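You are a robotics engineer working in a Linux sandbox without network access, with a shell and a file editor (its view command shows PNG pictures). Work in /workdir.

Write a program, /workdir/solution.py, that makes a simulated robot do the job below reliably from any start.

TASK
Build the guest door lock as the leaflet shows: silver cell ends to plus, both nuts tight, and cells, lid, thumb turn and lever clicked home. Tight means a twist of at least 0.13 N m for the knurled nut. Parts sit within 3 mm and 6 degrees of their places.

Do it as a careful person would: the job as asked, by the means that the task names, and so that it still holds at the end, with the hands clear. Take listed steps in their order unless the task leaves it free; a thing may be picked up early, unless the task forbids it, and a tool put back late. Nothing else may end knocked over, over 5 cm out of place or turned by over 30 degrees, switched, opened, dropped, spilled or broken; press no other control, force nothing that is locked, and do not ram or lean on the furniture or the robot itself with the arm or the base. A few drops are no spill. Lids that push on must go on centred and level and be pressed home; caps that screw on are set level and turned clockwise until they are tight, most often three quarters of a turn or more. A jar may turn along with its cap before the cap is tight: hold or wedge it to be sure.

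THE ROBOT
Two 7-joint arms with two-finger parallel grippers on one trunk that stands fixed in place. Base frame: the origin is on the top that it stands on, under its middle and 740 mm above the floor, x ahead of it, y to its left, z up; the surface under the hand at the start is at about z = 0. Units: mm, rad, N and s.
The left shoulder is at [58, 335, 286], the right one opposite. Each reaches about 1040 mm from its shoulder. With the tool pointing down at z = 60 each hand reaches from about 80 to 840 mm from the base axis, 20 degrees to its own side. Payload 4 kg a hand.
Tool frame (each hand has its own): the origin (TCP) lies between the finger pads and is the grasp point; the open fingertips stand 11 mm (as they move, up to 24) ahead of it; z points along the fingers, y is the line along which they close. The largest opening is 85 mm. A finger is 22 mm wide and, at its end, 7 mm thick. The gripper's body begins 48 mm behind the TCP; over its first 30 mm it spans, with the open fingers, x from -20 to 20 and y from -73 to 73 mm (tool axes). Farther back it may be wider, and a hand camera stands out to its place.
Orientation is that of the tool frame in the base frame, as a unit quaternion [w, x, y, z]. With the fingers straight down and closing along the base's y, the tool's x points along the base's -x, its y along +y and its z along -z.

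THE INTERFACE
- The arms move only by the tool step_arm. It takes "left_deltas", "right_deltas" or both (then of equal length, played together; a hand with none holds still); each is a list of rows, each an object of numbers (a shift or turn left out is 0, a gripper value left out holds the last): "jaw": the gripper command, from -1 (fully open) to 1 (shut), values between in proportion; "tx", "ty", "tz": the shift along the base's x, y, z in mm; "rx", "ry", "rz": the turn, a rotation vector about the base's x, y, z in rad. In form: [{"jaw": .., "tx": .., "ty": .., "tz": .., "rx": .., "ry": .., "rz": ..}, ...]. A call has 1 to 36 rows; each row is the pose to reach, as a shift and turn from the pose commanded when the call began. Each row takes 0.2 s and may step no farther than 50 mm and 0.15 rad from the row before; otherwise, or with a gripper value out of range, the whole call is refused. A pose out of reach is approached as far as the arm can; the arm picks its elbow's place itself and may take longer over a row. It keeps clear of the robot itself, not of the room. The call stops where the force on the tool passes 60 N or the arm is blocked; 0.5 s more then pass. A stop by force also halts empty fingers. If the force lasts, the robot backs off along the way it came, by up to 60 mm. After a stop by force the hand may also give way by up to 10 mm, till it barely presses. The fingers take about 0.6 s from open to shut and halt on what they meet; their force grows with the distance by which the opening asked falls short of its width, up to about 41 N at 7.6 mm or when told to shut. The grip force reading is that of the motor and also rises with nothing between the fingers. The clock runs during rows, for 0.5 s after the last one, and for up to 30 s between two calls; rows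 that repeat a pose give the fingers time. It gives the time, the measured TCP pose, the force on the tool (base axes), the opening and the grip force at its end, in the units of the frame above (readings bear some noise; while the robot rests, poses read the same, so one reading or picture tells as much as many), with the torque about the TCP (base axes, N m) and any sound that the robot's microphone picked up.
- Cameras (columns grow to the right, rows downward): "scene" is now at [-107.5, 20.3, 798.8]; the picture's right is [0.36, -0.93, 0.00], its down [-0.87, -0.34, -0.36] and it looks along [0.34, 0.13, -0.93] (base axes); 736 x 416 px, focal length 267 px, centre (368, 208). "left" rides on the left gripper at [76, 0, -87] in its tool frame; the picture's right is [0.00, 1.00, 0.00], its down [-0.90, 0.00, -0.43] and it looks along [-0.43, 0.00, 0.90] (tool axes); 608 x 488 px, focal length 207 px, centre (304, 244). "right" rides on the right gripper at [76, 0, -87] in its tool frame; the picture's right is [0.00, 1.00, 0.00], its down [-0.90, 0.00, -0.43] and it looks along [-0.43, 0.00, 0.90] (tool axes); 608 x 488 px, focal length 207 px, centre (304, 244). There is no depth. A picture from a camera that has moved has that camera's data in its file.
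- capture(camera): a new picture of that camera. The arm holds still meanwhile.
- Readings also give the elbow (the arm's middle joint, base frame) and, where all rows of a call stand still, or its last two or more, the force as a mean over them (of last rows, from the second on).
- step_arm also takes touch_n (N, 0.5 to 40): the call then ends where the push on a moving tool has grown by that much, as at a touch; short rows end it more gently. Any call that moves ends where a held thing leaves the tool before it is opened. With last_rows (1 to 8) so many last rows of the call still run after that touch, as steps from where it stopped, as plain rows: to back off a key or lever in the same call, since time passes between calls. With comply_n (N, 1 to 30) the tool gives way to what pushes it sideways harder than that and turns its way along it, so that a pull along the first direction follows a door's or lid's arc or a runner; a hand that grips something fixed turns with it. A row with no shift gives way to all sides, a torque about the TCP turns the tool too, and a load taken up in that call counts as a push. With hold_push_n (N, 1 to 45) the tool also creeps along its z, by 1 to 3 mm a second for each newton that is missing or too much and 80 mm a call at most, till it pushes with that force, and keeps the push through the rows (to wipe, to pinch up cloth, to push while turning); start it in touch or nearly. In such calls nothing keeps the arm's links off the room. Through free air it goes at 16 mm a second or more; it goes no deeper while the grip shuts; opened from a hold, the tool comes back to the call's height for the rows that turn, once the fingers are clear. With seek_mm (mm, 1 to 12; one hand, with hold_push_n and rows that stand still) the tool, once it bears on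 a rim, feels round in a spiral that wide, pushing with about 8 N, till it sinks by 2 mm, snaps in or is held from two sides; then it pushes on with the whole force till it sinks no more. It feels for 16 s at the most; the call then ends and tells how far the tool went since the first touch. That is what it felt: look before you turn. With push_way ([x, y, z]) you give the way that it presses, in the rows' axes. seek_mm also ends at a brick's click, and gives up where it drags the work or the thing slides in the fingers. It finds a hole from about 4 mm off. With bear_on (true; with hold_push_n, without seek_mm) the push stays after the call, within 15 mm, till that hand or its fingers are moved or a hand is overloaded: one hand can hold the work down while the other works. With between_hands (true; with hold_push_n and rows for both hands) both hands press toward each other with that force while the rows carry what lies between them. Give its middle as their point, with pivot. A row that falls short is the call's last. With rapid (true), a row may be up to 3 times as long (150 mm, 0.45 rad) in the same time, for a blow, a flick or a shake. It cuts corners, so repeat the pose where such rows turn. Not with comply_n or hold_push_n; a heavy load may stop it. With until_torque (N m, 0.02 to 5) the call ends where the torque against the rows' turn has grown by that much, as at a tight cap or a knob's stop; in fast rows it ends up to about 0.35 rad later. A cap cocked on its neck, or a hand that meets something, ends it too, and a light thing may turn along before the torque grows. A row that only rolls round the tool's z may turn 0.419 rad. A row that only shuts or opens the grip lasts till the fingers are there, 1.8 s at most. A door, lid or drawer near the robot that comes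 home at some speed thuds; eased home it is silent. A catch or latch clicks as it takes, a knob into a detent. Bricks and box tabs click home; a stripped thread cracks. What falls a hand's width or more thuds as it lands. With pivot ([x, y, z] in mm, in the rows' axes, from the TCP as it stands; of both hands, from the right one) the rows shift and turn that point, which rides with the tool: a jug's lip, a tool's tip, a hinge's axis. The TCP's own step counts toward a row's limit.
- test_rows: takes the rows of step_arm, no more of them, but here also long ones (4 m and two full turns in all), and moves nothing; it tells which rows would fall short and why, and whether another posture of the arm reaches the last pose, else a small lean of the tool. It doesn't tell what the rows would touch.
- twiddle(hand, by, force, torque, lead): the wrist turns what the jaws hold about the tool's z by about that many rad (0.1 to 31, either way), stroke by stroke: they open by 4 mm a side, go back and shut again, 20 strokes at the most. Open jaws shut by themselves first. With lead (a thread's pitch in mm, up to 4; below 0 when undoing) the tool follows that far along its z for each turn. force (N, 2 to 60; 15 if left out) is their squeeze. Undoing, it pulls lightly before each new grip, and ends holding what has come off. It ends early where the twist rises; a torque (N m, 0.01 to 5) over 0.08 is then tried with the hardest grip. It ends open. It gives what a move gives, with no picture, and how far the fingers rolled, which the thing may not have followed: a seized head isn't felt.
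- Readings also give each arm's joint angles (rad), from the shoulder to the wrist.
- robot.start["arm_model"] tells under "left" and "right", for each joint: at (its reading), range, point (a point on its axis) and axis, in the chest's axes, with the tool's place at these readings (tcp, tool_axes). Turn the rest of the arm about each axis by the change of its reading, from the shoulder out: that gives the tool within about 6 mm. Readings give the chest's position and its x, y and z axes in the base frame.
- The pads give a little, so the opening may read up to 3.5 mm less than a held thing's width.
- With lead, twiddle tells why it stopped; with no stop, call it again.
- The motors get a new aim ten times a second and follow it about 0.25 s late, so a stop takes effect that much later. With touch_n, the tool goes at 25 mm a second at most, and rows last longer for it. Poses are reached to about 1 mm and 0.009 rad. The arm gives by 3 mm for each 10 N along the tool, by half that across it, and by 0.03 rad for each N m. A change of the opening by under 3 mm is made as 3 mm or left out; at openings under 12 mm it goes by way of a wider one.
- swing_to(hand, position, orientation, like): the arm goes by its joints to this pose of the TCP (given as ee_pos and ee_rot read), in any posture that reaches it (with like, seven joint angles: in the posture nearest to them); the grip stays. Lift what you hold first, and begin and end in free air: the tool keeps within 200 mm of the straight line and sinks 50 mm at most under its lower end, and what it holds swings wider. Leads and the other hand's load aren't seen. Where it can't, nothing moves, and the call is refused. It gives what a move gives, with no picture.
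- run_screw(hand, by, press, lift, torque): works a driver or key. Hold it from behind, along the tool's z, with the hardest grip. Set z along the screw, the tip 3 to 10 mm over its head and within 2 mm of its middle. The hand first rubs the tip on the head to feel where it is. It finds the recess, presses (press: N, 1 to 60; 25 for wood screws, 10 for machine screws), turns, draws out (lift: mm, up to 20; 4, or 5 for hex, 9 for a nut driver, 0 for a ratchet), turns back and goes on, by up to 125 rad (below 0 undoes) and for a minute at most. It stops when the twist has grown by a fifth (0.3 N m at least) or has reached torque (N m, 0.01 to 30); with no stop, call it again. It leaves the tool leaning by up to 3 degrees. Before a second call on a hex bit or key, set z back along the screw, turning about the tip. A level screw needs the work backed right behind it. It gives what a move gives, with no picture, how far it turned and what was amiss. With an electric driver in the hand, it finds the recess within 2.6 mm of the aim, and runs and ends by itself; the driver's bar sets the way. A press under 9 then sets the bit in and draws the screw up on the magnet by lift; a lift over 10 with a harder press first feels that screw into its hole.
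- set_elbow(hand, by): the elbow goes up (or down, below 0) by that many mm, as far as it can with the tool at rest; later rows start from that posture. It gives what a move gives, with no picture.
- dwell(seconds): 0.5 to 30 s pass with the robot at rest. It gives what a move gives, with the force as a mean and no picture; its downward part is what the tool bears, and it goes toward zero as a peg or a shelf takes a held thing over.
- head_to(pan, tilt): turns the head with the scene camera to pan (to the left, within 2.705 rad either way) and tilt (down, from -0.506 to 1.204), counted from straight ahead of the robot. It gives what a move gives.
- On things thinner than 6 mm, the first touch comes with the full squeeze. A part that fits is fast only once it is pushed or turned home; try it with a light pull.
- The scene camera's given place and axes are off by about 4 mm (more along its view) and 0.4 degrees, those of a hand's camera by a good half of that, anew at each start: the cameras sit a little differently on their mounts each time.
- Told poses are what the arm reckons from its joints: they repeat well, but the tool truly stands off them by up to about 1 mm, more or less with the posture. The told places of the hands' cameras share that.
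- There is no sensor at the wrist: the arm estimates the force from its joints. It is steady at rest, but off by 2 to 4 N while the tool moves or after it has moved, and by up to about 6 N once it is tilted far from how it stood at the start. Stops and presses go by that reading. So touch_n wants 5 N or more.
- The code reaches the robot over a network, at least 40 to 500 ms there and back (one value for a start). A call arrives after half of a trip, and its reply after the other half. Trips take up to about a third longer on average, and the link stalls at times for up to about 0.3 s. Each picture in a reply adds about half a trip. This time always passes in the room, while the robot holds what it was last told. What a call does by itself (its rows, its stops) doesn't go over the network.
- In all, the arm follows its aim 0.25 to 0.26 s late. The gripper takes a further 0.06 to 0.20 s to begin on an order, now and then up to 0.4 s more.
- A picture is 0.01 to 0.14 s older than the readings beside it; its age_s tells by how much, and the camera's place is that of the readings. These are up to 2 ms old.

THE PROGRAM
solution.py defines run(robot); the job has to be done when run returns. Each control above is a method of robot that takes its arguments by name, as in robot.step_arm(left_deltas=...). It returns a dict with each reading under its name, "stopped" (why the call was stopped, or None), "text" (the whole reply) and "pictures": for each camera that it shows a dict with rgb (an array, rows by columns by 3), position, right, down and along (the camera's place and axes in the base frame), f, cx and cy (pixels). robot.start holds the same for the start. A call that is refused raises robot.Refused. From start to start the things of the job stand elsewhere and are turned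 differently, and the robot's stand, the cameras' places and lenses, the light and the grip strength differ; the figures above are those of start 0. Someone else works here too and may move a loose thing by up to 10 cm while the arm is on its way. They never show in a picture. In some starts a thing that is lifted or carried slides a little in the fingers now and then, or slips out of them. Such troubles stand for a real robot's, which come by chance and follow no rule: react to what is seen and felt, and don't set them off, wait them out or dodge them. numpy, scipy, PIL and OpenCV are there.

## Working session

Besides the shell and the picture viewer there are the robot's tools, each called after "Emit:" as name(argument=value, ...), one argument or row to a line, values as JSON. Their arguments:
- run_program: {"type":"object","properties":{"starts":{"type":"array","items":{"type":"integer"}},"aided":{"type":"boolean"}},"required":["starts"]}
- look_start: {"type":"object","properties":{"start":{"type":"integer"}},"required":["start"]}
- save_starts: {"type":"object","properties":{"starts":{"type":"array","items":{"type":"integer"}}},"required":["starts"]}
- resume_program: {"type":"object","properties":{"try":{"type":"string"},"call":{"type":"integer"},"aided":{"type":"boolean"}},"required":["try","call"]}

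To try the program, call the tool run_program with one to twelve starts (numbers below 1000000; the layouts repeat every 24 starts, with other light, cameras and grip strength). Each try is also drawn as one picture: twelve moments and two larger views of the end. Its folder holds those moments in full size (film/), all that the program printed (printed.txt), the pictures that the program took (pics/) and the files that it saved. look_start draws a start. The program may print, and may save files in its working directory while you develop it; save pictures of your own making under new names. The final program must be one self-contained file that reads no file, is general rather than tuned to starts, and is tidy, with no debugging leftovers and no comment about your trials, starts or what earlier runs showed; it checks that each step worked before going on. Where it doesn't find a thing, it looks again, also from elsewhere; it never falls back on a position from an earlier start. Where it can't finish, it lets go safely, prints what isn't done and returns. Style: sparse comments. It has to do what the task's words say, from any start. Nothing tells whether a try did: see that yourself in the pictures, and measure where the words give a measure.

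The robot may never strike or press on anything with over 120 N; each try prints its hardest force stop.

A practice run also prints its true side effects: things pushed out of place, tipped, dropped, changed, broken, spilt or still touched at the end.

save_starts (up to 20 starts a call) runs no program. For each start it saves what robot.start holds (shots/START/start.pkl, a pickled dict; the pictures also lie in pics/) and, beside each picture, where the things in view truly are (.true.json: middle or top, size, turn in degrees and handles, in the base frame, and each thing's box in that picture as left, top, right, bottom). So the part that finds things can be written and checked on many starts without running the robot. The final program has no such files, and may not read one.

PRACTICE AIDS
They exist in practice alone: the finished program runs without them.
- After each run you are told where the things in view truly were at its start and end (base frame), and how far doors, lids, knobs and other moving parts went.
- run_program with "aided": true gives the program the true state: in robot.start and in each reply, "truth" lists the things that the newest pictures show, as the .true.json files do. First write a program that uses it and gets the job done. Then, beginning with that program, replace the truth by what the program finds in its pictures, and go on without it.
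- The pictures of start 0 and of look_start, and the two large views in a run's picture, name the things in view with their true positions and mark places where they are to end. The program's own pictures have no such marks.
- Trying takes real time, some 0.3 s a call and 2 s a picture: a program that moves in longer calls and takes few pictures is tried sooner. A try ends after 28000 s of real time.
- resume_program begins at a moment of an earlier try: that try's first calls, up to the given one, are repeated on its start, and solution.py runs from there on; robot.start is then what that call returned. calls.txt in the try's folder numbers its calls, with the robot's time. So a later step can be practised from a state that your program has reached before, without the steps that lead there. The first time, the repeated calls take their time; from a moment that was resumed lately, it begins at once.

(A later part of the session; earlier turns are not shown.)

```bash
cd /workdir; cat src/g_arm.py src/h_plan.py
```

```text
# ---------------------------------------------------------------- arms

UPPER_ARM, FOREARM, WRIST_TO_TCP = 421.0, 314.5, 309.5
TRAVEL_Z = 210.0
NUT_PITCH = 0.8
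SWIVELS = sorted(np.linspace(-1.2, 1.2, 13), key=abs)
MAST = np.linspace((0, 0, 0), (-110, 0, 830), 22)


class Trouble(Exception):
    """A step did not work out."""


class NoWay(Trouble):
    """The robot refused a move."""


class Lost(Trouble):
    """A part has to be looked for, near where it last was."""

    def __init__(self, part, why):
        super().__init__(why)
        self.part = part


def unstopped(stopped):
    if stopped:
        raise Trouble(stopped)


def between(a, b, part):
    step = np.r_[b[:3, 3] - a[:3, 3], rotvec(b @ inv(a))] * part
    pose = turn(*step[3:]) @ a
    pose[:3, 3] = a[:3, 3] + step[:3]
    return pose


def line(start, goals, step, angle=0.13):
    poses = []
    for goal in goals:
        length = max(norm(goal[:3, 3] - start[:3, 3]) / step, angle_between(goal, start) / angle)
        count = max(1, int(np.ceil(length)))
        poses += [between(start, goal, (k + 1) / count) for k in range(count)]
        start = goal
    return poses


def aloft(tool):
    return raised(tool, max(0.0, TRAVEL_Z - tool[2, 3]))


def lean(tool):
    return np.arccos(np.clip(-tool[2, 2], -1, 1))


def along_links(points):
    return np.vstack([np.linspace(a, b, 10) for a, b in zip(points, points[1:])])


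class Arm:
    def __init__(self, bench, side):
        self.bench, self.side = bench, side
        self.sign = 1 if side == 'left' else -1
        model = bench.robot.start['arm_model'][side]
        self.shoulder = np.array(bench.reading['chest position']) + [*model['point'][0][:2], model['point'][1][2]]
        self.limits = np.array(model['range'])
        self.signs = np.array([-self.sign, 1, self.sign, 1, self.sign, 1, self.sign])
        self.flange = np.eye(4)
        self.flange[:3, :3] = self.chain(self.joints)[1][:3, :3].T @ self.tool[:3, :3]
        self.camera = SimpleNamespace(pose=MOUNT)
        self.parked = False
        self.load = self.hold = None
        self.heard = ''

    def read(self, name):
        return np.array(self.bench.reading[f'{self.side}_{name}'], float)

    @property
    def tool(self):
        pose = shift(*self.read('ee_pos'))
        pose[:3, :3] = Rotation.from_quat(np.roll(self.read('ee_rot'), -1)).as_matrix()
        return pose

    @property
    def joints(self):
        return self.read('joint angles')

    @property
    def opening(self):
        return float(self.read('opening'))

    @property
    def hand(self):
        return Thing('hand', self.tool, gripper(round(self.opening, 1)))

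    @property
    def links(self):
        points = self.chain(self.joints)[0]
        return [Thing('link', shift(*a) @ tilted(b - a), Shape([post(0, 0, 56, (-50, norm(b - a) + 50), 'white', 0)]))
                for a, b in zip(points[:2], points[1:])]

    def chain(self, joints):
        """Shoulder, elbow, wrist and TCP at these joint angles, and the tool's pose."""
        q = joints * self.signs
        pose, points = shift(*self.shoulder), [self.shoulder]
        for k, length in enumerate((UPPER_ARM, FOREARM, WRIST_TO_TCP)):
            pose = pose @ turn(z=q[2 * k]) @ turn(y=q[2 * k + 1]) @ shift(z=length)
            points.append(pose[:3, 3])
        return np.array(points), pose @ turn(z=q[6]) @ self.flange

    def span(self, tool):
        return norm(tool[:3, 3] - WRIST_TO_TCP * tool[:3, 2] - self.shoulder)

    def reaches(self, tool):
        return 250 < self.span(tool) < 724

    def solve(self, tool, swivel):
        """Joint angles for a pose, with the elbow swung by that angle from its highest place."""
        wrist = tool[:3, 3] - WRIST_TO_TCP * tool[:3, 2] - self.shoulder
        span, way = np.clip(norm(wrist), 200, 734), unit(wrist)
        along = (UPPER_ARM ** 2 - FOREARM ** 2 + span ** 2) / (2 * span)
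        side = unit(np.cross(UP, way))
        out = np.cos(swivel) * np.cross(way, side) + np.sin(swivel) * side
        elbow = along * way + np.sqrt(UPPER_ARM ** 2 - along ** 2) * out
        frame, q = np.eye(4), []
        for k, link in enumerate((elbow, wrist - elbow, tool[:3, 2])):
            x, y, z = unit(link) @ frame[:3, :3]
            roll, bend = np.arctan2(y, x), np.arccos(np.clip(z, -1, 1))
            if k == 0 and abs(bend) < 0.02:
                roll = np.arctan2(way[1], way[0])
            if k != 1 and np.cos(roll - (np.arctan2(way[1], way[0]) if k == 0 else 0)) < -0.3:
                roll, bend = wrap(roll + pi), -bend
            frame = frame @ turn(z=roll) @ turn(y=bend)
            q += [roll, bend]
        return np.r_[q, yaw_of(inv(frame) @ tool @ inv(self.flange))] * self.signs

    def allows(self, joints):
        """Within the joints' ranges, clear of the mast, and the elbow no farther out than shoulder or wrist."""
        slack = np.minimum(joints - self.limits[:, 0], self.limits[:, 1] - joints)
        if (slack < [0.2, 0.1, 0.2, 0.02, 0.2, 0.08, 0.25]).any():
            return False
        points = self.chain(joints)[0]
        shoulder, elbow, wrist, _ = self.sign * points[:, 1]
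        return elbow < max(shoulder, wrist) + 2 and cdist(along_links(points)[:-3], MAST).min() > 100

    def posture(self, *tools):
        """Joint angles for the first pose, with a swivel that suits all of them, and how awkward that is."""
        spans = [self.span(tool) for tool in tools]
        slack = min(min(spans) - 250, 724 - max(spans))
        if slack > 0:
            for swivel in SWIVELS:
                if all(self.allows(self.solve(tool, swivel)) for tool in tools):
                    joints = self.solve(tools[0], swivel)
                    strain = np.maximum(np.abs(joints[[2, 3, 6]]) - [0.4, 2.3, 2.2], 0) @ [1, 10, 1]
                    return joints, max(0, 1 - slack / 40) + swivel ** 2 + strain
        return None, np.inf

    def joints_for(self, *tools):
        joints = self.posture(*tools)[0]
        if joints is None:
            raise NoWay('out of reach')
        return joints

    def call(self, name, **args):
        try:
            reply = self.bench.reading = getattr(self.bench.robot, name)(**args)
        except self.bench.robot.Refused as refusal:
            raise NoWay(str(refusal)) from None
        self.heard += reply['text']
        self.parked = False
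        if self.load:
            self.load.pose = self.tool @ self.hold
            if 'left the tool' in (reply['stopped'] or '') or self.opening < 1.5:
                part, self.load = self.load, None
                raise Lost(part, 'it slipped out')
        return reply['stopped']

    def rows(self, poses, opening=None, **options):
        """Runs through the poses, one to a row. Returns why it stopped, if it did."""
        start, stopped = self.tool, None
        while poses and not stopped:
            batch, poses, rows = poses[:36], poses[36:], []
            for pose in batch:
                step = np.r_[pose[:3, 3] - start[:3, 3], rotvec(pose @ inv(start))]
                rows.append(dict(zip(('tx', 'ty', 'tz', 'rx', 'ry', 'rz'), map(float, step))))
                if opening is not None:
                    rows[-1]['jaw'] = float(np.clip(1 - opening / 42.5, -1, 1))
            stopped = self.call('step_arm', **{self.side + '_deltas': rows}, **options)
            start = batch[-1]
        return stopped

    def move(self, *goals, step=40.0, rest=0, opening=None, **options):
        return self.rows(line(self.tool, goals, step) + [goals[-1]] * rest, opening, **options)

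    def set_jaws(self, opening):
        return self.rows([self.tool] * 3, opening)

    def reach(self, goal, step):
        """Moves to a pose and takes out what it falls short by."""
        for _ in range(3):
            unstopped(self.move(goal, step=step))
            if norm((self.tool - goal)[:3, 3] * [1, 1, 0.25]) < 0.4:
                break
        if norm((self.tool - goal)[:3, 3]) > 3:
            raise NoWay('the arm falls short')

    def lower(self, tool, force):
        """Goes straight down until it pushes with that force. Tells how far over the pose it ends."""
        self.move(raised(self.tool, min(0, tool[2, 3] - self.tool[2, 3]) - force - 4), step=3, touch_n=force)
        return self.tool[2, 3] - tool[2, 3]

    def seek(self):
        self.rows([self.tool] * 5, hold_push_n=10, seek_mm=4, push_way=[0, 0, -1])

    def screw(self, angle, torque):
        """Turns what lies between the jaws, a few strokes at a time. Tells why it ended, and how far it turned."""
        way, turned = float(np.sign(angle)), 0.0
        for _ in range(int(abs(angle) / 4)):
            stopped = self.call('twiddle', hand=self.side, by=5.2 * way, force=20, torque=torque, lead=NUT_PITCH * way) or ''
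            turned += abs(self.bench.reading.get('fingers rolled') or 0)
            trace('    joints', self.joints, self.read('elbow'), turned)  # dbg
            if turned > abs(angle) or any(words in stopped for words in ('torque asked for', 'nothing', 'off')):
                break
            self.call('set_elbow', hand=self.side, by=200)
            trace('    joints', self.joints, self.read('elbow'))  # dbg
        return stopped, turned

    @property
    def clicked(self):
        return 'snap' in self.heard or 'click' in self.heard

    def click(self, tool):
        """Presses down until something clicks home."""
        for force in (30, 38):
            height = self.lower(tool, force)
            trace('  click', force, round(height, 1), [l for l in self.heard.split('\n') if 'heard' in l])  # dbg
            if self.clicked:
                return height < 3
        return False

    def let_go(self, opening):
        self.load = None
        self.set_jaws(max(opening, self.opening))
        unstopped(self.move(raised(self.tool, 25), step=6))

    def swing(self, tool, joints, splits=2):
        quaternion = np.roll(Rotation.from_matrix(tool[:3, :3]).as_quat(), 1)
        try:
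            unstopped(self.call('swing_to', hand=self.side, position=tool[:3, 3].tolist(),
                                orientation=quaternion.tolist(), like=joints.tolist()))
        except NoWay:
            if not splits:
                raise
            halfway = (self.joints + joints) / 2
            self.swing(aloft(self.chain(halfway)[1]), halfway, 0)
            self.swing(tool, joints, splits - 1)

    def roll(self, angle):
        """Turns the last joint alone; in rows, the elbow would swing out."""
        self.swing(self.tool @ turn(z=angle * self.signs[6]), self.joints + angle * np.eye(7)[6], 0)

    def rise(self):
        if self.tool[2, 3] < TRAVEL_Z - 5:
            unstopped(self.move(aloft(self.tool)))

    def park(self):
        """Goes up high over its own base, where the other arm passes under it."""
        if not self.parked:
            self.rise()
            joints = np.array([-0.2 * self.sign, 0.08, 0, 0.85, 0, 1.55, 0]) * self.signs
            joints[6] = np.clip(self.joints[6], -1.6, 1.6)
            self.swing(self.chain(joints)[1], joints)
            self.parked = True

    def look(self):
        return View(self.bench.robot.capture(camera=self.side)['pictures'][self.side], self.bench, self)

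# ---------------------------------------------------------------- grips

# A way to hold a part: the tool's pose in the part's frame.
Grip = namedtuple('Grip', 'tool width cost')
# A grip at one place, for one arm. The part's pose there is the like-looking one that the grip is meant for.
Way = namedtuple('Way', 'cost arm grip part tool opening joints')


def pinch(x, y, z, width, depth, cost=0.0, frame=np.eye(4)):
    """Grips that close along the frame's y on a point, with the fingertips about depth past it."""
    return [Grip(shift(x, y, z) @ frame @ turn(y=pitch) @ DOWN @ turn(z=flip)
                 @ shift(slide, 0, depth - less - tip_reach(width)), width, cost + 0.6 * less + 0.04 * slide ** 2)
            for pitch in radians(range(-180, 180, 15)) for flip in (0, pi)
            for less in np.linspace(0, min(depth - 1.5, 5), 3) for slide in (0, -4, 4, -7, 7)]


def by_corners(z, width):
    """Grips with the corners of the fingertips, for a pin that lies flat."""
    return [Grip(shift(1.3 - width / 2, 0, z) @ turn(y=pi / 4) @ DOWN @ shift(x=-11) @ turn(z=flip)
                 @ shift(z=-tip_reach(width)), width, 1) for flip in (0, pi)]


ACROSS, FLATWISE = turn(z=pi / 2), turn(x=pi / 2)
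GRIPS = {
    'cassette': pinch(0, 0, 9, 40, 3.8),
    'board': pinch(0, 0, 8.5, 17.8, 4, frame=ACROSS) + pinch(0, 0, 9.5, 19.6, 3, 0.7)
    + pinch(0, 0, 0.7, 44, 6, 6, ACROSS) + pinch(0, 0, 0.7, 42, 6, 6),
    'spindle': pinch(0, 0, 60, 8, 10) + by_corners(58, 8),
    'tailpiece': pinch(0, 0, 47, 6, 9) + by_corners(46, 6),
    'holder': [g for x in (0, -18, 18, -35, 35) for g in pinch(2.5 + x, 0, 8.5, 44, 3.5, abs(x) / 15)]
    + [g for x in (-30, 35) for g in pinch(x, 0, 5.7, 11.4, 2, 2, FLATWISE)],
    'cell': [g for x in (0, -10, 10) for g in pinch(x, 0, 7, 14, 3, abs(x) / 10)]
    + pinch(0, 0, 7, 50, 4.5, 2, ACROSS) + [g for s in SIGNS for g in pinch(0, 0, 7, 51.5, 4.5, 5, turn(z=s * 1.3))],
    'cover': [g for x in (0, -25, 25, -50, 50, -68, 68, -82, 82) for g in pinch(x, 0, 15, 56, 9, (x / 25) ** 2)]
    + [g for x in (-45, 45) for g in pinch(x, 0, 13, 26, 2, 2, FLATWISE)],
    'nut': pinch(0, 0, 7, 17.6, 4.5),
    'lid': [g for x in (0, -20, 20, -40, 40) for g in pinch(x, 0, 15, 56, 9, abs(x) / 15)]
    + [g for x in (-40, 40) for g in pinch(x, 0, 13, 26, 2, 2, FLATWISE)],
    'thumb turn': pinch(0, 0, 14, 12.2, 6) + pinch(0, 0, 14, 34, 6, 2, ACROSS),
    'lever': [g for y in (28, 42, 80) for g in pinch(0, y, 38.7, 19.6, 7, (y - 28) / 12, ACROSS)]
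    + [g for y in (45, 75, 90) for g in pinch(0, y, 38.5, 12.5, 7, y / 60, FLATWISE)]
    + pinch(0, 0, 13, 25.6, 8, 3),
}


def tilt_cost(tool):
    return 7 * lean(tool) ** 2


class Station:
    """A pose at which a part is to be taken or left."""

    def __init__(self, bench, part, pose, spares, most_lean=0.9, either_way=True):
        self.bench, self.part, self.spares = bench, part, spares
        self.poses = pose @ np.array(alike(part.kind) if either_way else [np.eye(4)])
        self.most_lean = most_lean
        self.found, self.crowded = {}, {}

    def upright(self, grip):
        """The part's poses for which the tool points well down and closes about level."""
        tools = self.poses @ grip.tool
        good = (-tools[:, 2, 2] > np.cos(self.most_lean)) & (np.abs(tools[:, 2, 1]) < 0.25)
        return [(k, self.poses[k], tools[k]) for k in np.flatnonzero(good)]

    def least(self, grip):
        return min((tilt_cost(tool) for *_, tool in self.upright(grip)), default=np.inf)

    def ways(self, arm, grip):
        key = arm.side, id(grip)
        if key not in self.found:
            self.found[key] = []
            for k, pose, tool in self.upright(grip):
                joints, cost = arm.posture(aloft(tool), tool)
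                if joints is None or self.bench.shunned(arm, tool):
                    continue
                if (k, id(grip)) not in self.crowded:
                    self.crowded[k, id(grip)] = self.room(tool, grip)
                crowding, opening = self.crowded[k, id(grip)]
                if crowding < np.inf:
                    self.found[key].append(Way(cost + crowding + tilt_cost(tool), arm, grip, pose, tool, opening, joints))
        return self.found[key]

    def room(self, tool, grip):
        """The opening for which the fingers have most room, after its cost."""
        crowding = lambda opening: self.bench.crowding(tool, opening, self.part)
        shut, openings = crowding(grip.width), [min(85.0, grip.width + spare) for spare in self.spares]
        if shut == np.inf or self.part.shape.distance(apply(grip.tool, gripper(openings[-1]).skin)).min() < 0:
            return np.inf, None
        return min((max(shut, crowding(opening)) + n, opening) for n, opening in enumerate(openings))


def best_ways(arms, grips, *stations, count=1, limit=np.inf):
    """The cheapest ways through all the stations with one grip, as (cost, ways)."""
    found = []
    bounds = [(grip.cost + sum(s.least(grip) for s in stations), grip) for grip in grips]
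    for bound, grip in sorted(bounds, key=lambda pair: pair[0]):
        if bound >= (found[count - 1][0] if len(found) >= count else limit):
            break
        for arm in arms:
            if all(station.ways(arm, grip) for station in stations):
                for ways in itertools.product(*[station.ways(arm, grip) for station in stations]):
                    rolls = np.abs(np.diff([arm.joints[6]] + [way.joints[6] for way in ways]))
                    cost = grip.cost + 0.7 * arm.parked + sum(way.cost for way in ways) + 0.15 * rolls.sum()
                    if cost < limit:
                        found.append((cost, ways))
        found = sorted(found, key=lambda pair: pair[0])[:count]
    return found


def plan_handover(arms, grips, source, target):
    """Ways to take a part with one arm and leave it with the other, and its pose in the air between."""
    best = np.inf, None
    for giver, taker in (arms, arms[::-1]):
        takes, leaves = best_ways([giver], grips, source, count=30), best_ways([taker], grips, target, count=10)
        pairs = [(a + b, first, second) for a, (first,) in takes for b, (second,) in leaves]
        for cost, first, second in sorted(pairs, key=lambda pair: pair[0]):
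            if cost >= best[0]:
                break
            hands = [Thing('hand', w.grip.tool, gripper(min(85.0, w.grip.width + 24))) for w in (first, second)]
            if hands[0].gap(hands[1].skin, 30) < 28:
                continue
            down = unit((first.grip.tool + second.grip.tool)[:3, 2] - 0.01 * first.grip.tool[:3, 0])
            level = turn(*Rotation.align_vectors([-UP], [down])[0].as_rotvec())
            for yaw in np.linspace(-pi, pi, 24, False):
                air = flat(400, 0, 250, yaw) @ level @ shift(*-(first.grip.tool + second.grip.tool)[:3, 3] / 2)
                postures = [w.arm.posture(air @ w.grip.tool) for w in (first, second)]
                total = cost + sum(p[1] for p in postures)
                if total < np.inf:
                    links = [along_links(w.arm.chain(p[0])[0])[:-4] for w, p in zip((first, second), postures)]
                    total += 2 + 2 * giver.sign * (air @ first.grip.tool)[1, 2]
                    if total < best[0] and cdist(*links).min() > 150:
                        best = total, (first, air, second)
    return best


def releases(part, grip):
    """Poses over the origin in which to let go of a part, as (cost, that pose, the one that it falls into)."""
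    hand = apply(grip.tool, gripper(min(85.0, round(grip.width) + 8.0)).skin)
    poses = np.array([[turn(y=pitch + off) @ DOWN @ inv(grip.tool) for off in (0, -0.27, 0.27)]
                      for pitch in radians(range(-75, 76, 15))])
    for held, ups in zip(poses[:, 0], tipped(part.kind, poses[..., 2, :3])):
        if (ups @ ups[0]).min() > 0.8:
            points = apply(held, part.shape.skin)
            drop = max(0.5, 2.5 + points[:, 2].min() - apply(held, hand)[:, 2].min())
            held = shift(*-points.mean(0)[:2], drop - points[:, 2].min()) @ held
            rest = settled(part.kind, held, ups[0])
            yield 0.3 * drop + 3 * angle_between(held, rest) + 10 * lean(rest @ DOWN), held, rest


def lay_downs(bench, part, takes, limit=np.inf):
    """Ways to leave a part on a free spot after one of these (cost, arm, grip), as (cost, way, how it then lies)."""
    groups, found, spots = {}, [], bench.free_spots(part)
    for before, arm, grip in takes:
        for cost, held, rest in releases(part, grip):
            entry = before + cost + tilt_cost(held @ grip.tool), before + cost, arm, grip, held, rest
            groups.setdefault((arm, round(rest[2, 2])), []).append(entry)
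    entries = [entry for group in groups.values() for entry in sorted(group, key=lambda entry: entry[0])[:4]]
    for bound, cost, arm, grip, held, rest in sorted(entries, key=lambda entry: entry[0]):
        for (x, y), yaw in itertools.product(spots, np.arange(8) * pi / 4) if bound < limit else []:
            place = flat(x, y, 0, yaw)
            if arm.reaches(place @ held @ grip.tool) and bench.has_room(part, place @ rest):
                for way in Station(bench, part, place @ held, (8,), 1.35, either_way=False).ways(arm, grip):
                    found.append((cost + way.cost, way, place @ rest))
                    limit = min(limit, cost + way.cost + 6)
    return sorted(found, key=lambda entry: entry[0])


def plan_detour(bench, grips, source, target, limit):
    """Ways to lay a part down elsewhere, or another way up, so that it is easier to fit from there."""
    part, arms, takes = source.part, bench.arms, {}
    turned = lambda grip: tuple(grip.tool[:3, :3].round(1).flat)
    for key, group in itertools.groupby(sorted(grips, key=turned), turned):
        group = list(group)
        for arm in arms:
            takes.update({(arm, id(way.grip)): (cost, way) for cost, (way,) in best_ways([arm], group, source, limit=limit)})
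    best = limit, None
    for cost, way, rest in lay_downs(bench, part, [(cost, way.arm, way.grip) for cost, way in takes.values()], limit)[:40]:
        if cost < best[0]:
            onward = best_ways(arms, grips, Station(bench, part, rest, (14,)), target, limit=min(12, best[0] - cost))
            # Short of a straight way on, a place that both arms reach is best.
            farthest = max(norm(rest[:2, 3] - arm.shoulder[:2]) for arm in arms)
            cost += onward[0][0] if onward else 8 + farthest / 100 + 4 * (abs(rest[2, 2] - part.pose[2, 2]) < 0.2)
            best = min(best, (cost, (takes[way.arm, id(way.grip)][1], rest, way)), key=lambda pair: pair[0])
    return best
```

```bash
cd /workdir; cat src/k_bench.py src/m_search.py
```

```text
# ---------------------------------------------------------------- the bench

CORNER, CELL, CELLS = np.array([-150.0, -1100.0]), 5.0, (210, 400)
TALLEST = 340.0
GROUND = np.dstack([np.dstack(np.indices(CELLS)) * CELL + CORNER + CELL / 2, np.zeros(CELLS)])


def cells_of(points):
    return tuple(np.clip((points[:, :2] - CORNER) / CELL, 0, np.array(CELLS) - 1).astype(int).T)


def tips(tool, opening):
    return tool @ shift(z=tip_reach(opening))


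class Bench:
    """What stands where, and the ways between it."""

    def __init__(self, robot):
        self.robot, self.reading = robot, robot.start
        self.arms = [Arm(self, side) for side in ('left', 'right')]
        self.body = Thing('body', np.eye(4), Shape(
            [post(*arm.shoulder[:2], 52, (0, 350), 'white') for arm in self.arms]
            + [post(0, 0, 56, (0, 120), 'grey'), box((-60, 60), 32, (0, 400), 'grey')]))
        self.door, self.fitted, self.loose = None, [], []
        self.missing = [Thing(kind, None) for kind in KIT]
        self.clutter = np.zeros(CELLS)  # how deep a place lies within things that are not of the kit
        self.fixtures = np.zeros(CELLS, bool)  # where the large ones of these stand
        self.bad_tools = []

    @property
    def middle(self):
        return self.door.pose[:3, 3] if self.door else np.array([300.0, 0, 0])

    def things(self, *but):
        return [t for t in [self.door] + self.fitted + self.loose if t and t not in but]

    def other(self, arm):
        return self.arms[arm is self.arms[0]]

    def shunned(self, arm, tool):
        return any(arm is a and norm(tool[:3, 3] - t[:3, 3]) < 12 and angle_between(tool, t) < 0.2
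                   for a, t in self.bad_tools)

    def crowding(self, tool, opening, *but):
        """How near the hand comes to things at this pose, as a cost."""
        points = apply(tool, gripper(round(opening, 1)).skin)
        gaps = np.array([t.gap(points, 8) for t in self.things(*but) if norm(t.middle - tool[:3, 3]) < 400] + [8])
        body = self.body.gap(points, 30)
        if gaps.min() < 0.7 or points[:, 2].min() < 1 or body < 6:
            return np.inf
        return 2 * ((1 - gaps / 8) ** 2).sum() + 2 * (1 - body / 30) + self.buried(points) / 8

    def buried(self, points):
        """How far the points lie under a safe height over the clutter."""
        depth = self.clutter[cells_of(points)]
        return (np.minimum(2 * depth + 50, TALLEST) - points[:, 2])[depth > 0].max(initial=0)

    def over_fixtures(self, tool):
        return self.fixtures[cells_of(apply(tool, gripper(85.0).skin))].any()

    def relief(self, *but):
        """A map of the heights of everything on the bench."""
        heights = np.minimum(2 * self.clutter + 20 * (self.clutter > 0), TALLEST)
        for thing in self.things(*but):
            points = thing.skin
            np.maximum.at(heights, cells_of(points), points[:, 2])
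        return maximum_filter(heights, 3)

    def free_spots(self, part):
        """Clear places on the bench, near the part and in easy reach."""
        points = GROUND.reshape(-1, 3)
        free = (self.relief(part) == 0) & (self.body.shape.distance(points) > 40).reshape(CELLS)
        room = distance_transform_edt(free).ravel() * CELL
        stretch = np.maximum(np.abs(cdist(points[:, :2], [arm.shoulder[:2] for arm in self.arms]) - 440) - 150, 0)
        merit = np.minimum(room, part.shape.radius + 60) - 0.1 * norm(points - part.middle, axis=1)
        merit -= 0.4 * np.maximum(150 - points[:, 0], 0) + 1000 * (room < part.shape.radius / 2 + 12)
        spots = []
        for far in [stretch.min(1)] * 3 + [stretch.max(1)] * 3:
            spots.append(points[(merit - far).argmax(), :2])
            merit[norm(points[:, :2] - spots[-1], axis=1) < 100] = -np.inf
        return spots

    def has_room(self, part, pose):
        points = apply(pose, part.shape.skin)
        return not self.clutter[cells_of(points)].any() and all(t.gap(points) > 12 for t in self.things(part))

    def go_over(self, arm, tool):
        """Brings the empty hand to the travel height over a pose."""
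        self.other(arm).park()
        joints = arm.joints_for(aloft(tool), tool)
        arm.rise()
        if np.abs(joints - arm.joints).max() < 0.25:
            return unstopped(arm.move(aloft(tool)))
        path = [arm.chain(q)[1] for q in np.linspace(arm.joints, joints, 12)[1:-1]]
        if any(self.buried(apply(pose, gripper(85.0).skin)) or self.over_fixtures(pose) for pose in path):
            arm.park()
        arm.swing(aloft(tool), joints)

    def carry(self, arm, goal):
        """Takes the load to a pose, low over what lies on the way. It is turned half way there."""
        self.other(arm).park()
        first, last = arm.joints, arm.joints_for(goal)
        route = lambda a, b, count: [arm.chain(q)[1] for q in np.linspace(a, b, count)]
        path = route(first, last, 20)
        spin = sum(rotvec(inv(a) @ b)[2] for a, b in zip(path, path[1:])) * arm.signs[6]
        before, after = (first + last) / 2, (first + last) / 2
        if abs(spin) > 0.35:
            before[6], after[6] = np.clip(before[6] + np.array([-spin, spin]) / 2, -2.9, 2.9)
        count = len(line(path[0], path[1:], 2.0, np.inf)) // 20 + 2
        path = route(first, before, count) + route(before, after, 15) + route(after, last, count)
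        heights = maximum_filter(self.relief(arm.load), 7).clip(28)
        points = np.vstack([gripper(round(arm.opening)).skin[::3], apply(arm.hold, arm.load.shape.skin)])
        needs = []
        for pose in path:
            world = apply(pose, points)
            needs.append(min(300, pose[2, 3] + 12 + (heights[cells_of(world)] - world[:, 2]).max()))
        needs = np.r_[max(needs[0], arm.tool[2, 3] + 20), needs[1:count], max(needs[count:-count]), needs[-count:]]
        needs[-1] = max(needs[-1], goal[2, 3])
        rows = np.arange(len(needs))
        levels = (maximum_filter(needs, 3) - 14 * np.abs(rows - rows[:, None])).max(1)
        there, on_from = ([raised(pose, z - pose[2, 3]) for pose, z in zip(path[part], levels[part])]
                          for part in (slice(count), slice(-count, None)))
        up = raised(arm.tool, levels[0] - arm.tool[2, 3])
        poses = line(arm.tool, [up], 12) + line(up, there[1:], 45)
        if after[6] != before[6]:
            unstopped(arm.rows(poses))
            arm.roll(after[6] - before[6])
            poses = []
        poses += line(poses[-1] if poses else arm.tool, on_from[1:], 45) + line(on_from[-1], [goal], 15)
        unstopped(arm.rows(poses + [goal] * 2))

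    def look_from(self, arm, tool):
        self.go_over(arm, tool)
        unstopped(arm.move(tool, rest=2, opening=85))
        return arm.look()

    def viewpoint(self, arms, x, y, z, yaws):
        """The easiest arm and tool pose for a picture of that spot."""
        best = np.inf, None, None
        for (rank, yaw), arm in itertools.product(enumerate(yaws), arms):
            tool = flat(x, y, z, yaw) @ DOWN @ shift(x=-40)
            cost = arm.posture(aloft(tool), tool)[1] + 0.4 * rank + norm(tool[:2, 3] - arm.shoulder[:2]) / 500
            if cost < best[0] and not self.over_fixtures(tool):
                cost += 3 * self.crowding(tool, 85.0)
                best = min(best, (cost, arm, tool), key=lambda entry: entry[0])
        return best[1:]

# ---------------------------------------------------------------- keeping track of things

SURE, LIKELY = 1.2, 0.7
GLANCES = np.array([0, 0.6, -0.6, 1.2, -1.2, 1.6, -1.6])


def turned(thing, angle, axis=Z):
    """The thing, turned about one of its own axes."""
    centre = thing.shape.middle + [2.5 * (thing.kind == 'holder'), 0, 0]
    return Thing(thing.kind, thing.pose @ shift(*centre) @ turn(*angle * axis) @ shift(*-centre))


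def best_of(thing, canvases):
    """The pictures that show most of a thing."""
    counts = np.array([len(canvas.gains(thing)[0]) for canvas in canvases])
    return [canvases[k] for k in np.argsort(-counts)[:4] if counts[k] >= counts.max() / 6]


class Lookout(Bench):
    def canvases(self, views, *but):
        return [Canvas(view, self.things(*but)) for view in views]

    def base_of(self, thing):
        """What the thing stands in or on, if anything."""
        kind, place = STANDS.get(thing.kind, (None, None))
        return next((t for t in self.loose if t.kind == kind and abs(thing.pose[2, 2]) > 0.9
                     and t.gap(thing.skin) < 1), None)

    def riders(self, base):
        return [t for t in self.loose if self.base_of(t) is base]

    def forget(self, thing):
        for gone in [t for t in self.loose if t is thing] + self.riders(thing):
            self.loose.remove(gone)
            self.missing.append(gone)

    def note(self, thing):
        self.missing.remove(thing)
        self.loose.append(thing)
        near = norm(GROUND - thing.middle, axis=2) < thing.shape.radius + 20
        if self.clutter[near].max(initial=0) < thing.shape.radius + 15:
            self.clutter[near] = 0

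    def match(self, thing, canvases, *but):
        """How well the pictures bear a thing out, up to 2."""
        edges = edge_support(thing, [canvas.view for canvas in canvases], self.things(thing, *but))
        thing.dbg = colour_match(thing, canvases), edges, strangeness(thing, canvases)  # dbg
        if thing.kind in STANDS and abs(thing.pose[2, 2]) > 0.9:
            return 3 * edges
        return colour_match(thing, canvases) + edges - strangeness(thing, canvases)

    def orient(self, thing, canvases):
        """Turns a thing whose ends differ the way that the pictures show. Tells whether it was otherwise."""
        count = {'board': 4, 'holder': 2, 'cell': 2, 'cover': 2, 'lid': 2}.get(thing.kind, 1)
        if count == 1:
            return False
        options = [turned(thing, 2 * pi * k / count) for k in range(count)]
        scores = np.array([lettering(t, [c.view for c in canvases]) if t.kind == 'lid' else self.match(t, canvases, thing)
                           for t in options])
        thing.margin = np.diff(np.sort(scores)[-2:])[0]  # dbg
        scores[0] += 0.003
        thing.pose = options[scores.argmax()].pose
        return scores.argmax() > 0

    def examine(self, thing, canvases, give=0.0):
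        """Fits a lying thing to the pictures that show most of it. Its height may be off by give."""
        canvases = best_of(thing, canvases)
        views, others = [canvas.view for canvas in canvases], self.things(thing)
        frame, tilt = shift(*thing.middle), give / thing.shape.radius
        span = max(8, thing.shape.radius / 6)
        sweep(thing, views, others, frame, (span, span, 0, 0, 0, min(0.2, span / thing.shape.radius)))
        for _ in range(2):
            fit([thing], views, others, [play(thing, frame, (5, 5, 0.2 + give), (tilt, tilt, 0.2))], (4, 3, 2, 1.5))
            if not self.orient(thing, canvases) and not give:
                break
        if thing.kind == 'cell':
            thing.pose = turned(thing, -np.arctan2(*thing.pose[2, 1:3]), X).pose
        return self.match(thing, canvases)

    def floor_under(self, points):
        """The heights of what lies under the points."""
        eye = points.mean(0) + 1e6 * UP
        rays = (points - eye) / norm(points - eye, axis=1)[:, None]
        far = eye[2] / -rays[:, 2]
        for thing in self.things():
            met, reach, *_ = thing.cast(eye, rays, far)
            far[met] = reach
        return eye[2] + far * rays[:, 2]

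    def resting(self, kind, pose):
        """The poses in which a thing might come to rest there, each with how far its height is in doubt."""
        points = apply(pose, SHAPES[kind].skin)
        floor, centre = self.floor_under(points), points.mean(0)
        levels = np.unique(np.percentile(floor, (10, 70), method='nearest').round())
        found = [(raised(pose, level - points[:, 2].min()), 0) for level in levels]
        if 1 < np.ptp(floor) < SHAPES[kind].radius / 2:
            x, y, _ = (points - centre).T
            rise, *tilts = linprog([1, 2, 2, 2, 2], -np.c_[np.ones(len(x)), y, -x, -y, x], points[:, 2] - floor,
                                   bounds=[(None, None)] + [(0, 0.3)] * 4).x
            tilt = turn(tilts[0] - tilts[2], tilts[1] - tilts[3])
            found.append((shift(*centre + rise * UP) @ tilt @ shift(*-centre) @ pose, 2))
        return found

    def sightings(self, kind, canvases, ground, fresh):
        """Where a thing seems to be, as (match, thing), best first. While fresh, things lie as they were laid out."""
        base, place = STANDS.get(kind, (None, None))
        stands = [Thing(kind, t.pose @ same @ place) for t in self.loose if t.kind == base for same in alike(base)]
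        found = [(self.match(t, best_of(t, canvases)), t) for t in stands]
        ups = RESTS[kind][:(kind not in PINS) + (kind == 'lever') if fresh else None]
        count = 2 + 2 * sum(t.kind == kind for t in self.missing)
        seeds = sorted([s for up in ups for s in likely_poses(kind, up, canvases, ground, count)], key=lambda s: -s[0])
        for score, seed in seeds[:count + len(ups)]:
            centre = apply(seed, SHAPES[kind].middle)
            if score < max(0.0, 0.3 * seeds[0][0]) or self.fixtures[cells_of(centre[None])]:
                continue
            doubt = 0.08 * (not fresh and seed[2, :3] @ ups[0] < 0.9)
            spins = 10 if SHAPES[kind].radius < 25 and abs(seed[2, 2]) < 0.9 else 1
            for yaw in np.linspace(0, 2 * pi, spins, False):
                for pose, give in self.resting(kind, flat(*centre, yaw) @ shift(*-centre) @ seed):
                    guess = Thing(kind, pose)
                    found.append((self.examine(guess, canvases, give) - 0.03 * give - doubt, guess))
        found.sort(key=lambda pair: -pair[0])
        self.log.append((kind, fresh, [(q, t, 0) for q, t in found]))  # dbg
        return [(match, t) for k, (match, t) in enumerate(found) if all(t.gap(u.skin) > 0 for _, u in found[:k])]

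    def ground(self, centre, reach):
        """A grid of points around a centre, on top of what is known to lie there."""
        axes = [np.arange(c - r, c + r, 3.0) for c, r in zip(centre[:2], np.broadcast_to(reach, 2))]
        plan = np.stack(np.meshgrid(*axes, indexing='ij'), -1)
        heights = minimum_filter(self.relief(), 5) * (self.clutter == 0)
        return np.dstack([plan, heights[cells_of(plan.reshape(-1, 2))].reshape(plan.shape[:2])])

    def search(self, canvases, centre, reach, fresh=False):
        """Finds what is missing within reach of a point, the sure and large things first. Returns the doubtful."""
        while canvases:
            ground, kinds = self.ground(centre, reach), [t.kind for t in self.missing]
            seen = {kind: self.sightings(kind, canvases, ground, fresh) for kind in dict.fromkeys(kinds)}
            pool = [pair for kind, found in seen.items() for pair in found[:kinds.count(kind)] if pair[0] > LIKELY]
            if not pool:
                return seen
            least, taken = min(SURE, max(match for match, _ in pool) - 0.15), []
            for match, guess in sorted(pool, key=lambda pair: -pair[1].shape.radius):
                if match > least and all(t.gap(guess.skin) > 3 for t in taken):
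                    thing = next(t for t in self.missing if t.kind == guess.kind)
                    thing.pose = guess.pose
                    thing.dbg, thing.margin = guess.dbg, getattr(guess, 'margin', 9)  # dbg
                    self.note(thing)
                    taken.append(thing)
            for canvas in canvases:
                canvas.paint(*taken)
        return {}

    def map_clutter(self, canvases):
        """Marks the ground that nothing known explains. Returns the large patches of it, with what lies behind them."""
        points = GROUND.reshape(-1, 3)
        odd, weights = np.zeros(len(points)), np.full(len(points), 0.01)
        for canvas in canvases:
            seen, at, weight = canvas.locate(points)
            odd[seen] += weight * (1 - canvas.explained[at])
            weights[seen] += weight
        odd = cv2.morphologyEx(np.uint8(odd > 0.6 * weights).reshape(CELLS), cv2.MORPH_OPEN, np.ones((3, 3)))
        _, labels, stats, _ = cv2.connectedComponentsWithStats(odd)
        large = np.uint8(odd * (stats[labels, cv2.CC_STAT_AREA] > 600))
        centre, size = ((self.middle[:2] - CORNER) / CELL)[::-1], CELLS[::-1]
        behind = np.maximum.accumulate(cv2.warpPolar(large, (300, 720), centre, 300, cv2.WARP_FILL_OUTLIERS), 1)
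        behind = cv2.warpPolar(behind, size, centre, 300, cv2.WARP_INVERSE_MAP | cv2.WARP_FILL_OUTLIERS)
        self.clutter = CELL * distance_transform_edt(odd | behind)
        return (large | behind) > 0

    def overview(self, pan=0.0):
        for arm in self.arms:
            arm.park()
        self.robot.head_to(pan=pan, tilt=1.1)
        return View(self.robot.capture(camera='scene')['pictures']['scene'], self)

    def find_door(self):
        for pan in (0.0, -0.5, 0.5):
            view = self.overview(pan)
            canvases, found = self.canvases([view]), []
            for (_, pose), flip in itertools.product(likely_poses('door', Z, canvases, GROUND + 25 * UP, 2), (0, pi)):
                door = Thing('door', raised(pose, -25) @ turn(z=flip))
                sweep(door, [view], [], door.pose, (20, 20, 0, 0, 0, 0.08))
                fit([door], [view], [], [play(door, door.pose, (10, 10, 0.1), (0, 0, 0.1))])
                found.append((colour_match(door, canvases) + edge_support(door, [view], []), door))
            match, door = max(found, key=lambda pair: pair[0])
            if match > 1:
                self.door = door
                return view
        raise Trouble('the door is not to be seen')

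    def view_door(self, arm):
        """Poses for pictures of the door at four turns of the hand."""
        door, tools = self.door, []
        for quarter, wanted in enumerate((40, -110, -70, 80)):
            yaw = yaw_of(door.pose) + quarter * pi / 2
            for x in sorted(np.arange(-180, 181, 20), key=lambda x: abs(x - wanted)):
                tool = self.viewpoint([arm], *apply(door.pose, (x, 0, 0))[:2], 150, (yaw, yaw + 0.5, yaw - 0.5))[1]
                if tool is not None:
                    tools.append(tool)
                    break
        return tools

    def calibrate(self, views):
        """Finds the door, and where the cameras truly sit on the hands."""
        door, hands = self.door, [v.hand for v in views]
        plays = lambda: ([play(door, door.pose, (10, 10, 0.3), (0, 0, 0.05))]
                         + [play(arm.camera, MOUNT, (2, 2, 3), 0.004) for arm in self.arms])
        sweep(door, views, [], door.pose, (18, 18, 0, 0, 0, 0.04), 19)
        for _ in range(3):
            fit([door] + hands, views, [], plays(), (8, 6, 5, 4))
        fit([door] + hands, views, [], plays() + [play(hand, hand.pose, 0.4, 0.001) for hand in hands])
        print('door', door.pose[:3, 3], np.degrees(yaw_of(door.pose)), edge_support(door, views, []), *[untwist(inv(MOUNT) @ arm.camera.pose) * [1, 1, 1, 1e3, 1e3, 1e3] for arm in self.arms])  # dbg

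    def pictures(self, stops):
        """Pictures from these (arm, tool pose) pairs, as far as they can be reached."""
        views, stops = [], [(arm, tool) for arm, tool in stops if arm]
        for arm, tool in sorted(stops, key=lambda s: (s[0].parked, s[0].sign, s[0].posture(aloft(s[1]), s[1])[0][6])):
            with contextlib.suppress(Trouble):
                views.append(self.look_from(arm, tool))
        return views

    def tour(self, spots, z):
        """Stops for pictures of spots, given from the door. The hand looks at the far ones from beyond them."""
        return [self.viewpoint(self.arms, *self.middle[:2] + (x, y), z, pi * (x > 0) + GLANCES) for x, y in spots]

    def survey(self):
        overview = self.find_door()
        stops = self.tour(itertools.product((190, -120), (-460, -230, 230, 460)), 230)
        stops += [(arm, tool) for arm in self.arms for tool in self.view_door(arm)]
        self.map_clutter(self.canvases([overview]))
        views = self.pictures(stops)
        self.calibrate(views)
        for _ in range(2):
            rests = [t for t in self.loose if t.kind == 'rest']
            for thing in [t for t in self.loose if t.kind in GRIPS and any(rest.gap(t.skin) < 3 for rest in rests)]:
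                self.forget(thing)
            self.search(self.canvases(views), self.middle + (40, 0, 0), (350, 650), fresh=True)
        self.fixtures = self.map_clutter(self.canvases(views))
        print('missing', [t.kind for t in self.missing], 'weak', [(t.kind, round(float(sum(t.dbg[:2]) - t.dbg[2]), 2)) for t in self.loose if sum(t.dbg[:2]) - t.dbg[2] < 0.9 and t.kind not in STANDS])  # dbg

    def close_ups(self, point, z, yaw):
        """Pictures of a point from two opposite sides, with the hand at that height where it can be."""
        at_hand, stops = [arm for arm in self.arms if not arm.parked], []
        for yaws in (yaw + GLANCES, yaw + pi + GLANCES):
            tries = itertools.product((0, 0.2, 0.4), (at_hand, self.arms), (z, z + 45, TRAVEL_Z))
            found = (self.viewpoint(arms, *(point + inward * (self.middle - point))[:2], height, yaws)
                     for inward, arms, height in tries)
            stops.append(next((stop for stop in found if stop[0]), (None, None)))
        return self.pictures(stops)

    def look_round(self, point):
        """Searches near a point, and takes a closer look at what it finds."""
        trace('look near', point)  # dbg
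        before, views = list(self.loose), self.close_ups(point, 170, 0)
        self.search(self.canvases(views), point, 170)
        for thing in [t for t in self.loose if t not in before and t.kind in GRIPS and not self.base_of(t)]:
            trace('  found', thing.kind, thing.middle, 'up', thing.pose[2, :3], np.array(thing.dbg), SPY.off(thing))  # dbg
            self.forget(thing)
            views += self.close_ups(thing.middle, thing.skin[:, 2].max() + 70, pi / 2)
            self.search(self.canvases(views), thing.middle, 40 + thing.shape.radius)
            for t in self.loose[-1:]: trace('  closer', t.kind, t.middle, 'up', t.pose[2, :3], np.array(t.dbg), SPY.off(t))  # dbg

    def look_for(self, thing):
        self.forget(thing)
        self.look_round(thing.middle)

    def hunt(self, kind):
        """The loose things of a kind. Failing any, it looks all over the bench."""
        known = lambda: [t for t in self.loose if t.kind == kind]
        for offset, z in ((0, 210), (60, 170), (-60, 170)):
            if known():
                break
            trace('look all over', kind)  # dbg
            spots = itertools.product((170 + offset / 2, -140 + offset), np.linspace(-480, 480, 5) + offset)
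            canvases = self.canvases(self.pictures(self.tour(spots, z)))
            doubtful = [t for _, t in self.search(canvases, self.middle, (400, 700)).get(kind, [])[:2]]
            for lead in known() + doubtful + [t for t in self.missing if t.kind == kind and t.pose is not None]:
                if lead in self.loose or not known():
                    self.look_for(lead)
        if not known():
            raise Trouble(f'the {kind} is not to be found')
        return known()

    def confirm(self, part, view):
        """Fits a part to a close picture, and looks for neighbours that have gone. Tells whether all is as it was."""
        canvas, = self.canvases([view])
        gone = [t for t in self.loose if canvas.lacks(t)]
        for thing in gone:
            trace('gone', thing.kind, thing.middle)  # dbg
            self.forget(thing)
        if gone:
            self.search(self.canvases([view]), part.middle, 250)
            return False
        base = self.base_of(part) or part
        first, riders = base.pose, self.riders(base)
        self.forget(base)
        canvases = self.canvases([view])
        match = self.examine(base, canvases, 2.0 * (self.floor_under(base.skin).max() > 1))
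        others = self.sightings(base.kind, canvases, self.ground(base.middle, 130), False)
        trace('  confirm', base.kind, round(float(match), 2), np.array(base.dbg), untwist(inv(first) @ base.pose)[[0, 1, 2, 5]], [round(float(q), 2) for q, _ in others[:2]], SPY.off(base))  # dbg
        if others and others[0][0] > max(match + 0.2, LIKELY + 0.1):
            match, base.pose = others[0][0], others[0][1].pose
        if match < LIKELY / 2:
            raise Lost(part, 'it is not where it was')
        self.note(base)
        for rider in riders:
            rider.pose = base.pose @ inv(first) @ rider.pose
            self.note(rider)
        if base is not part and self.match(part, canvases) < 0.4:
            raise Lost(part, 'it is not where it was')
        return norm((base.pose - first)[:3, 3]) < 5 and angle_between(base.pose, first) < 0.25
```

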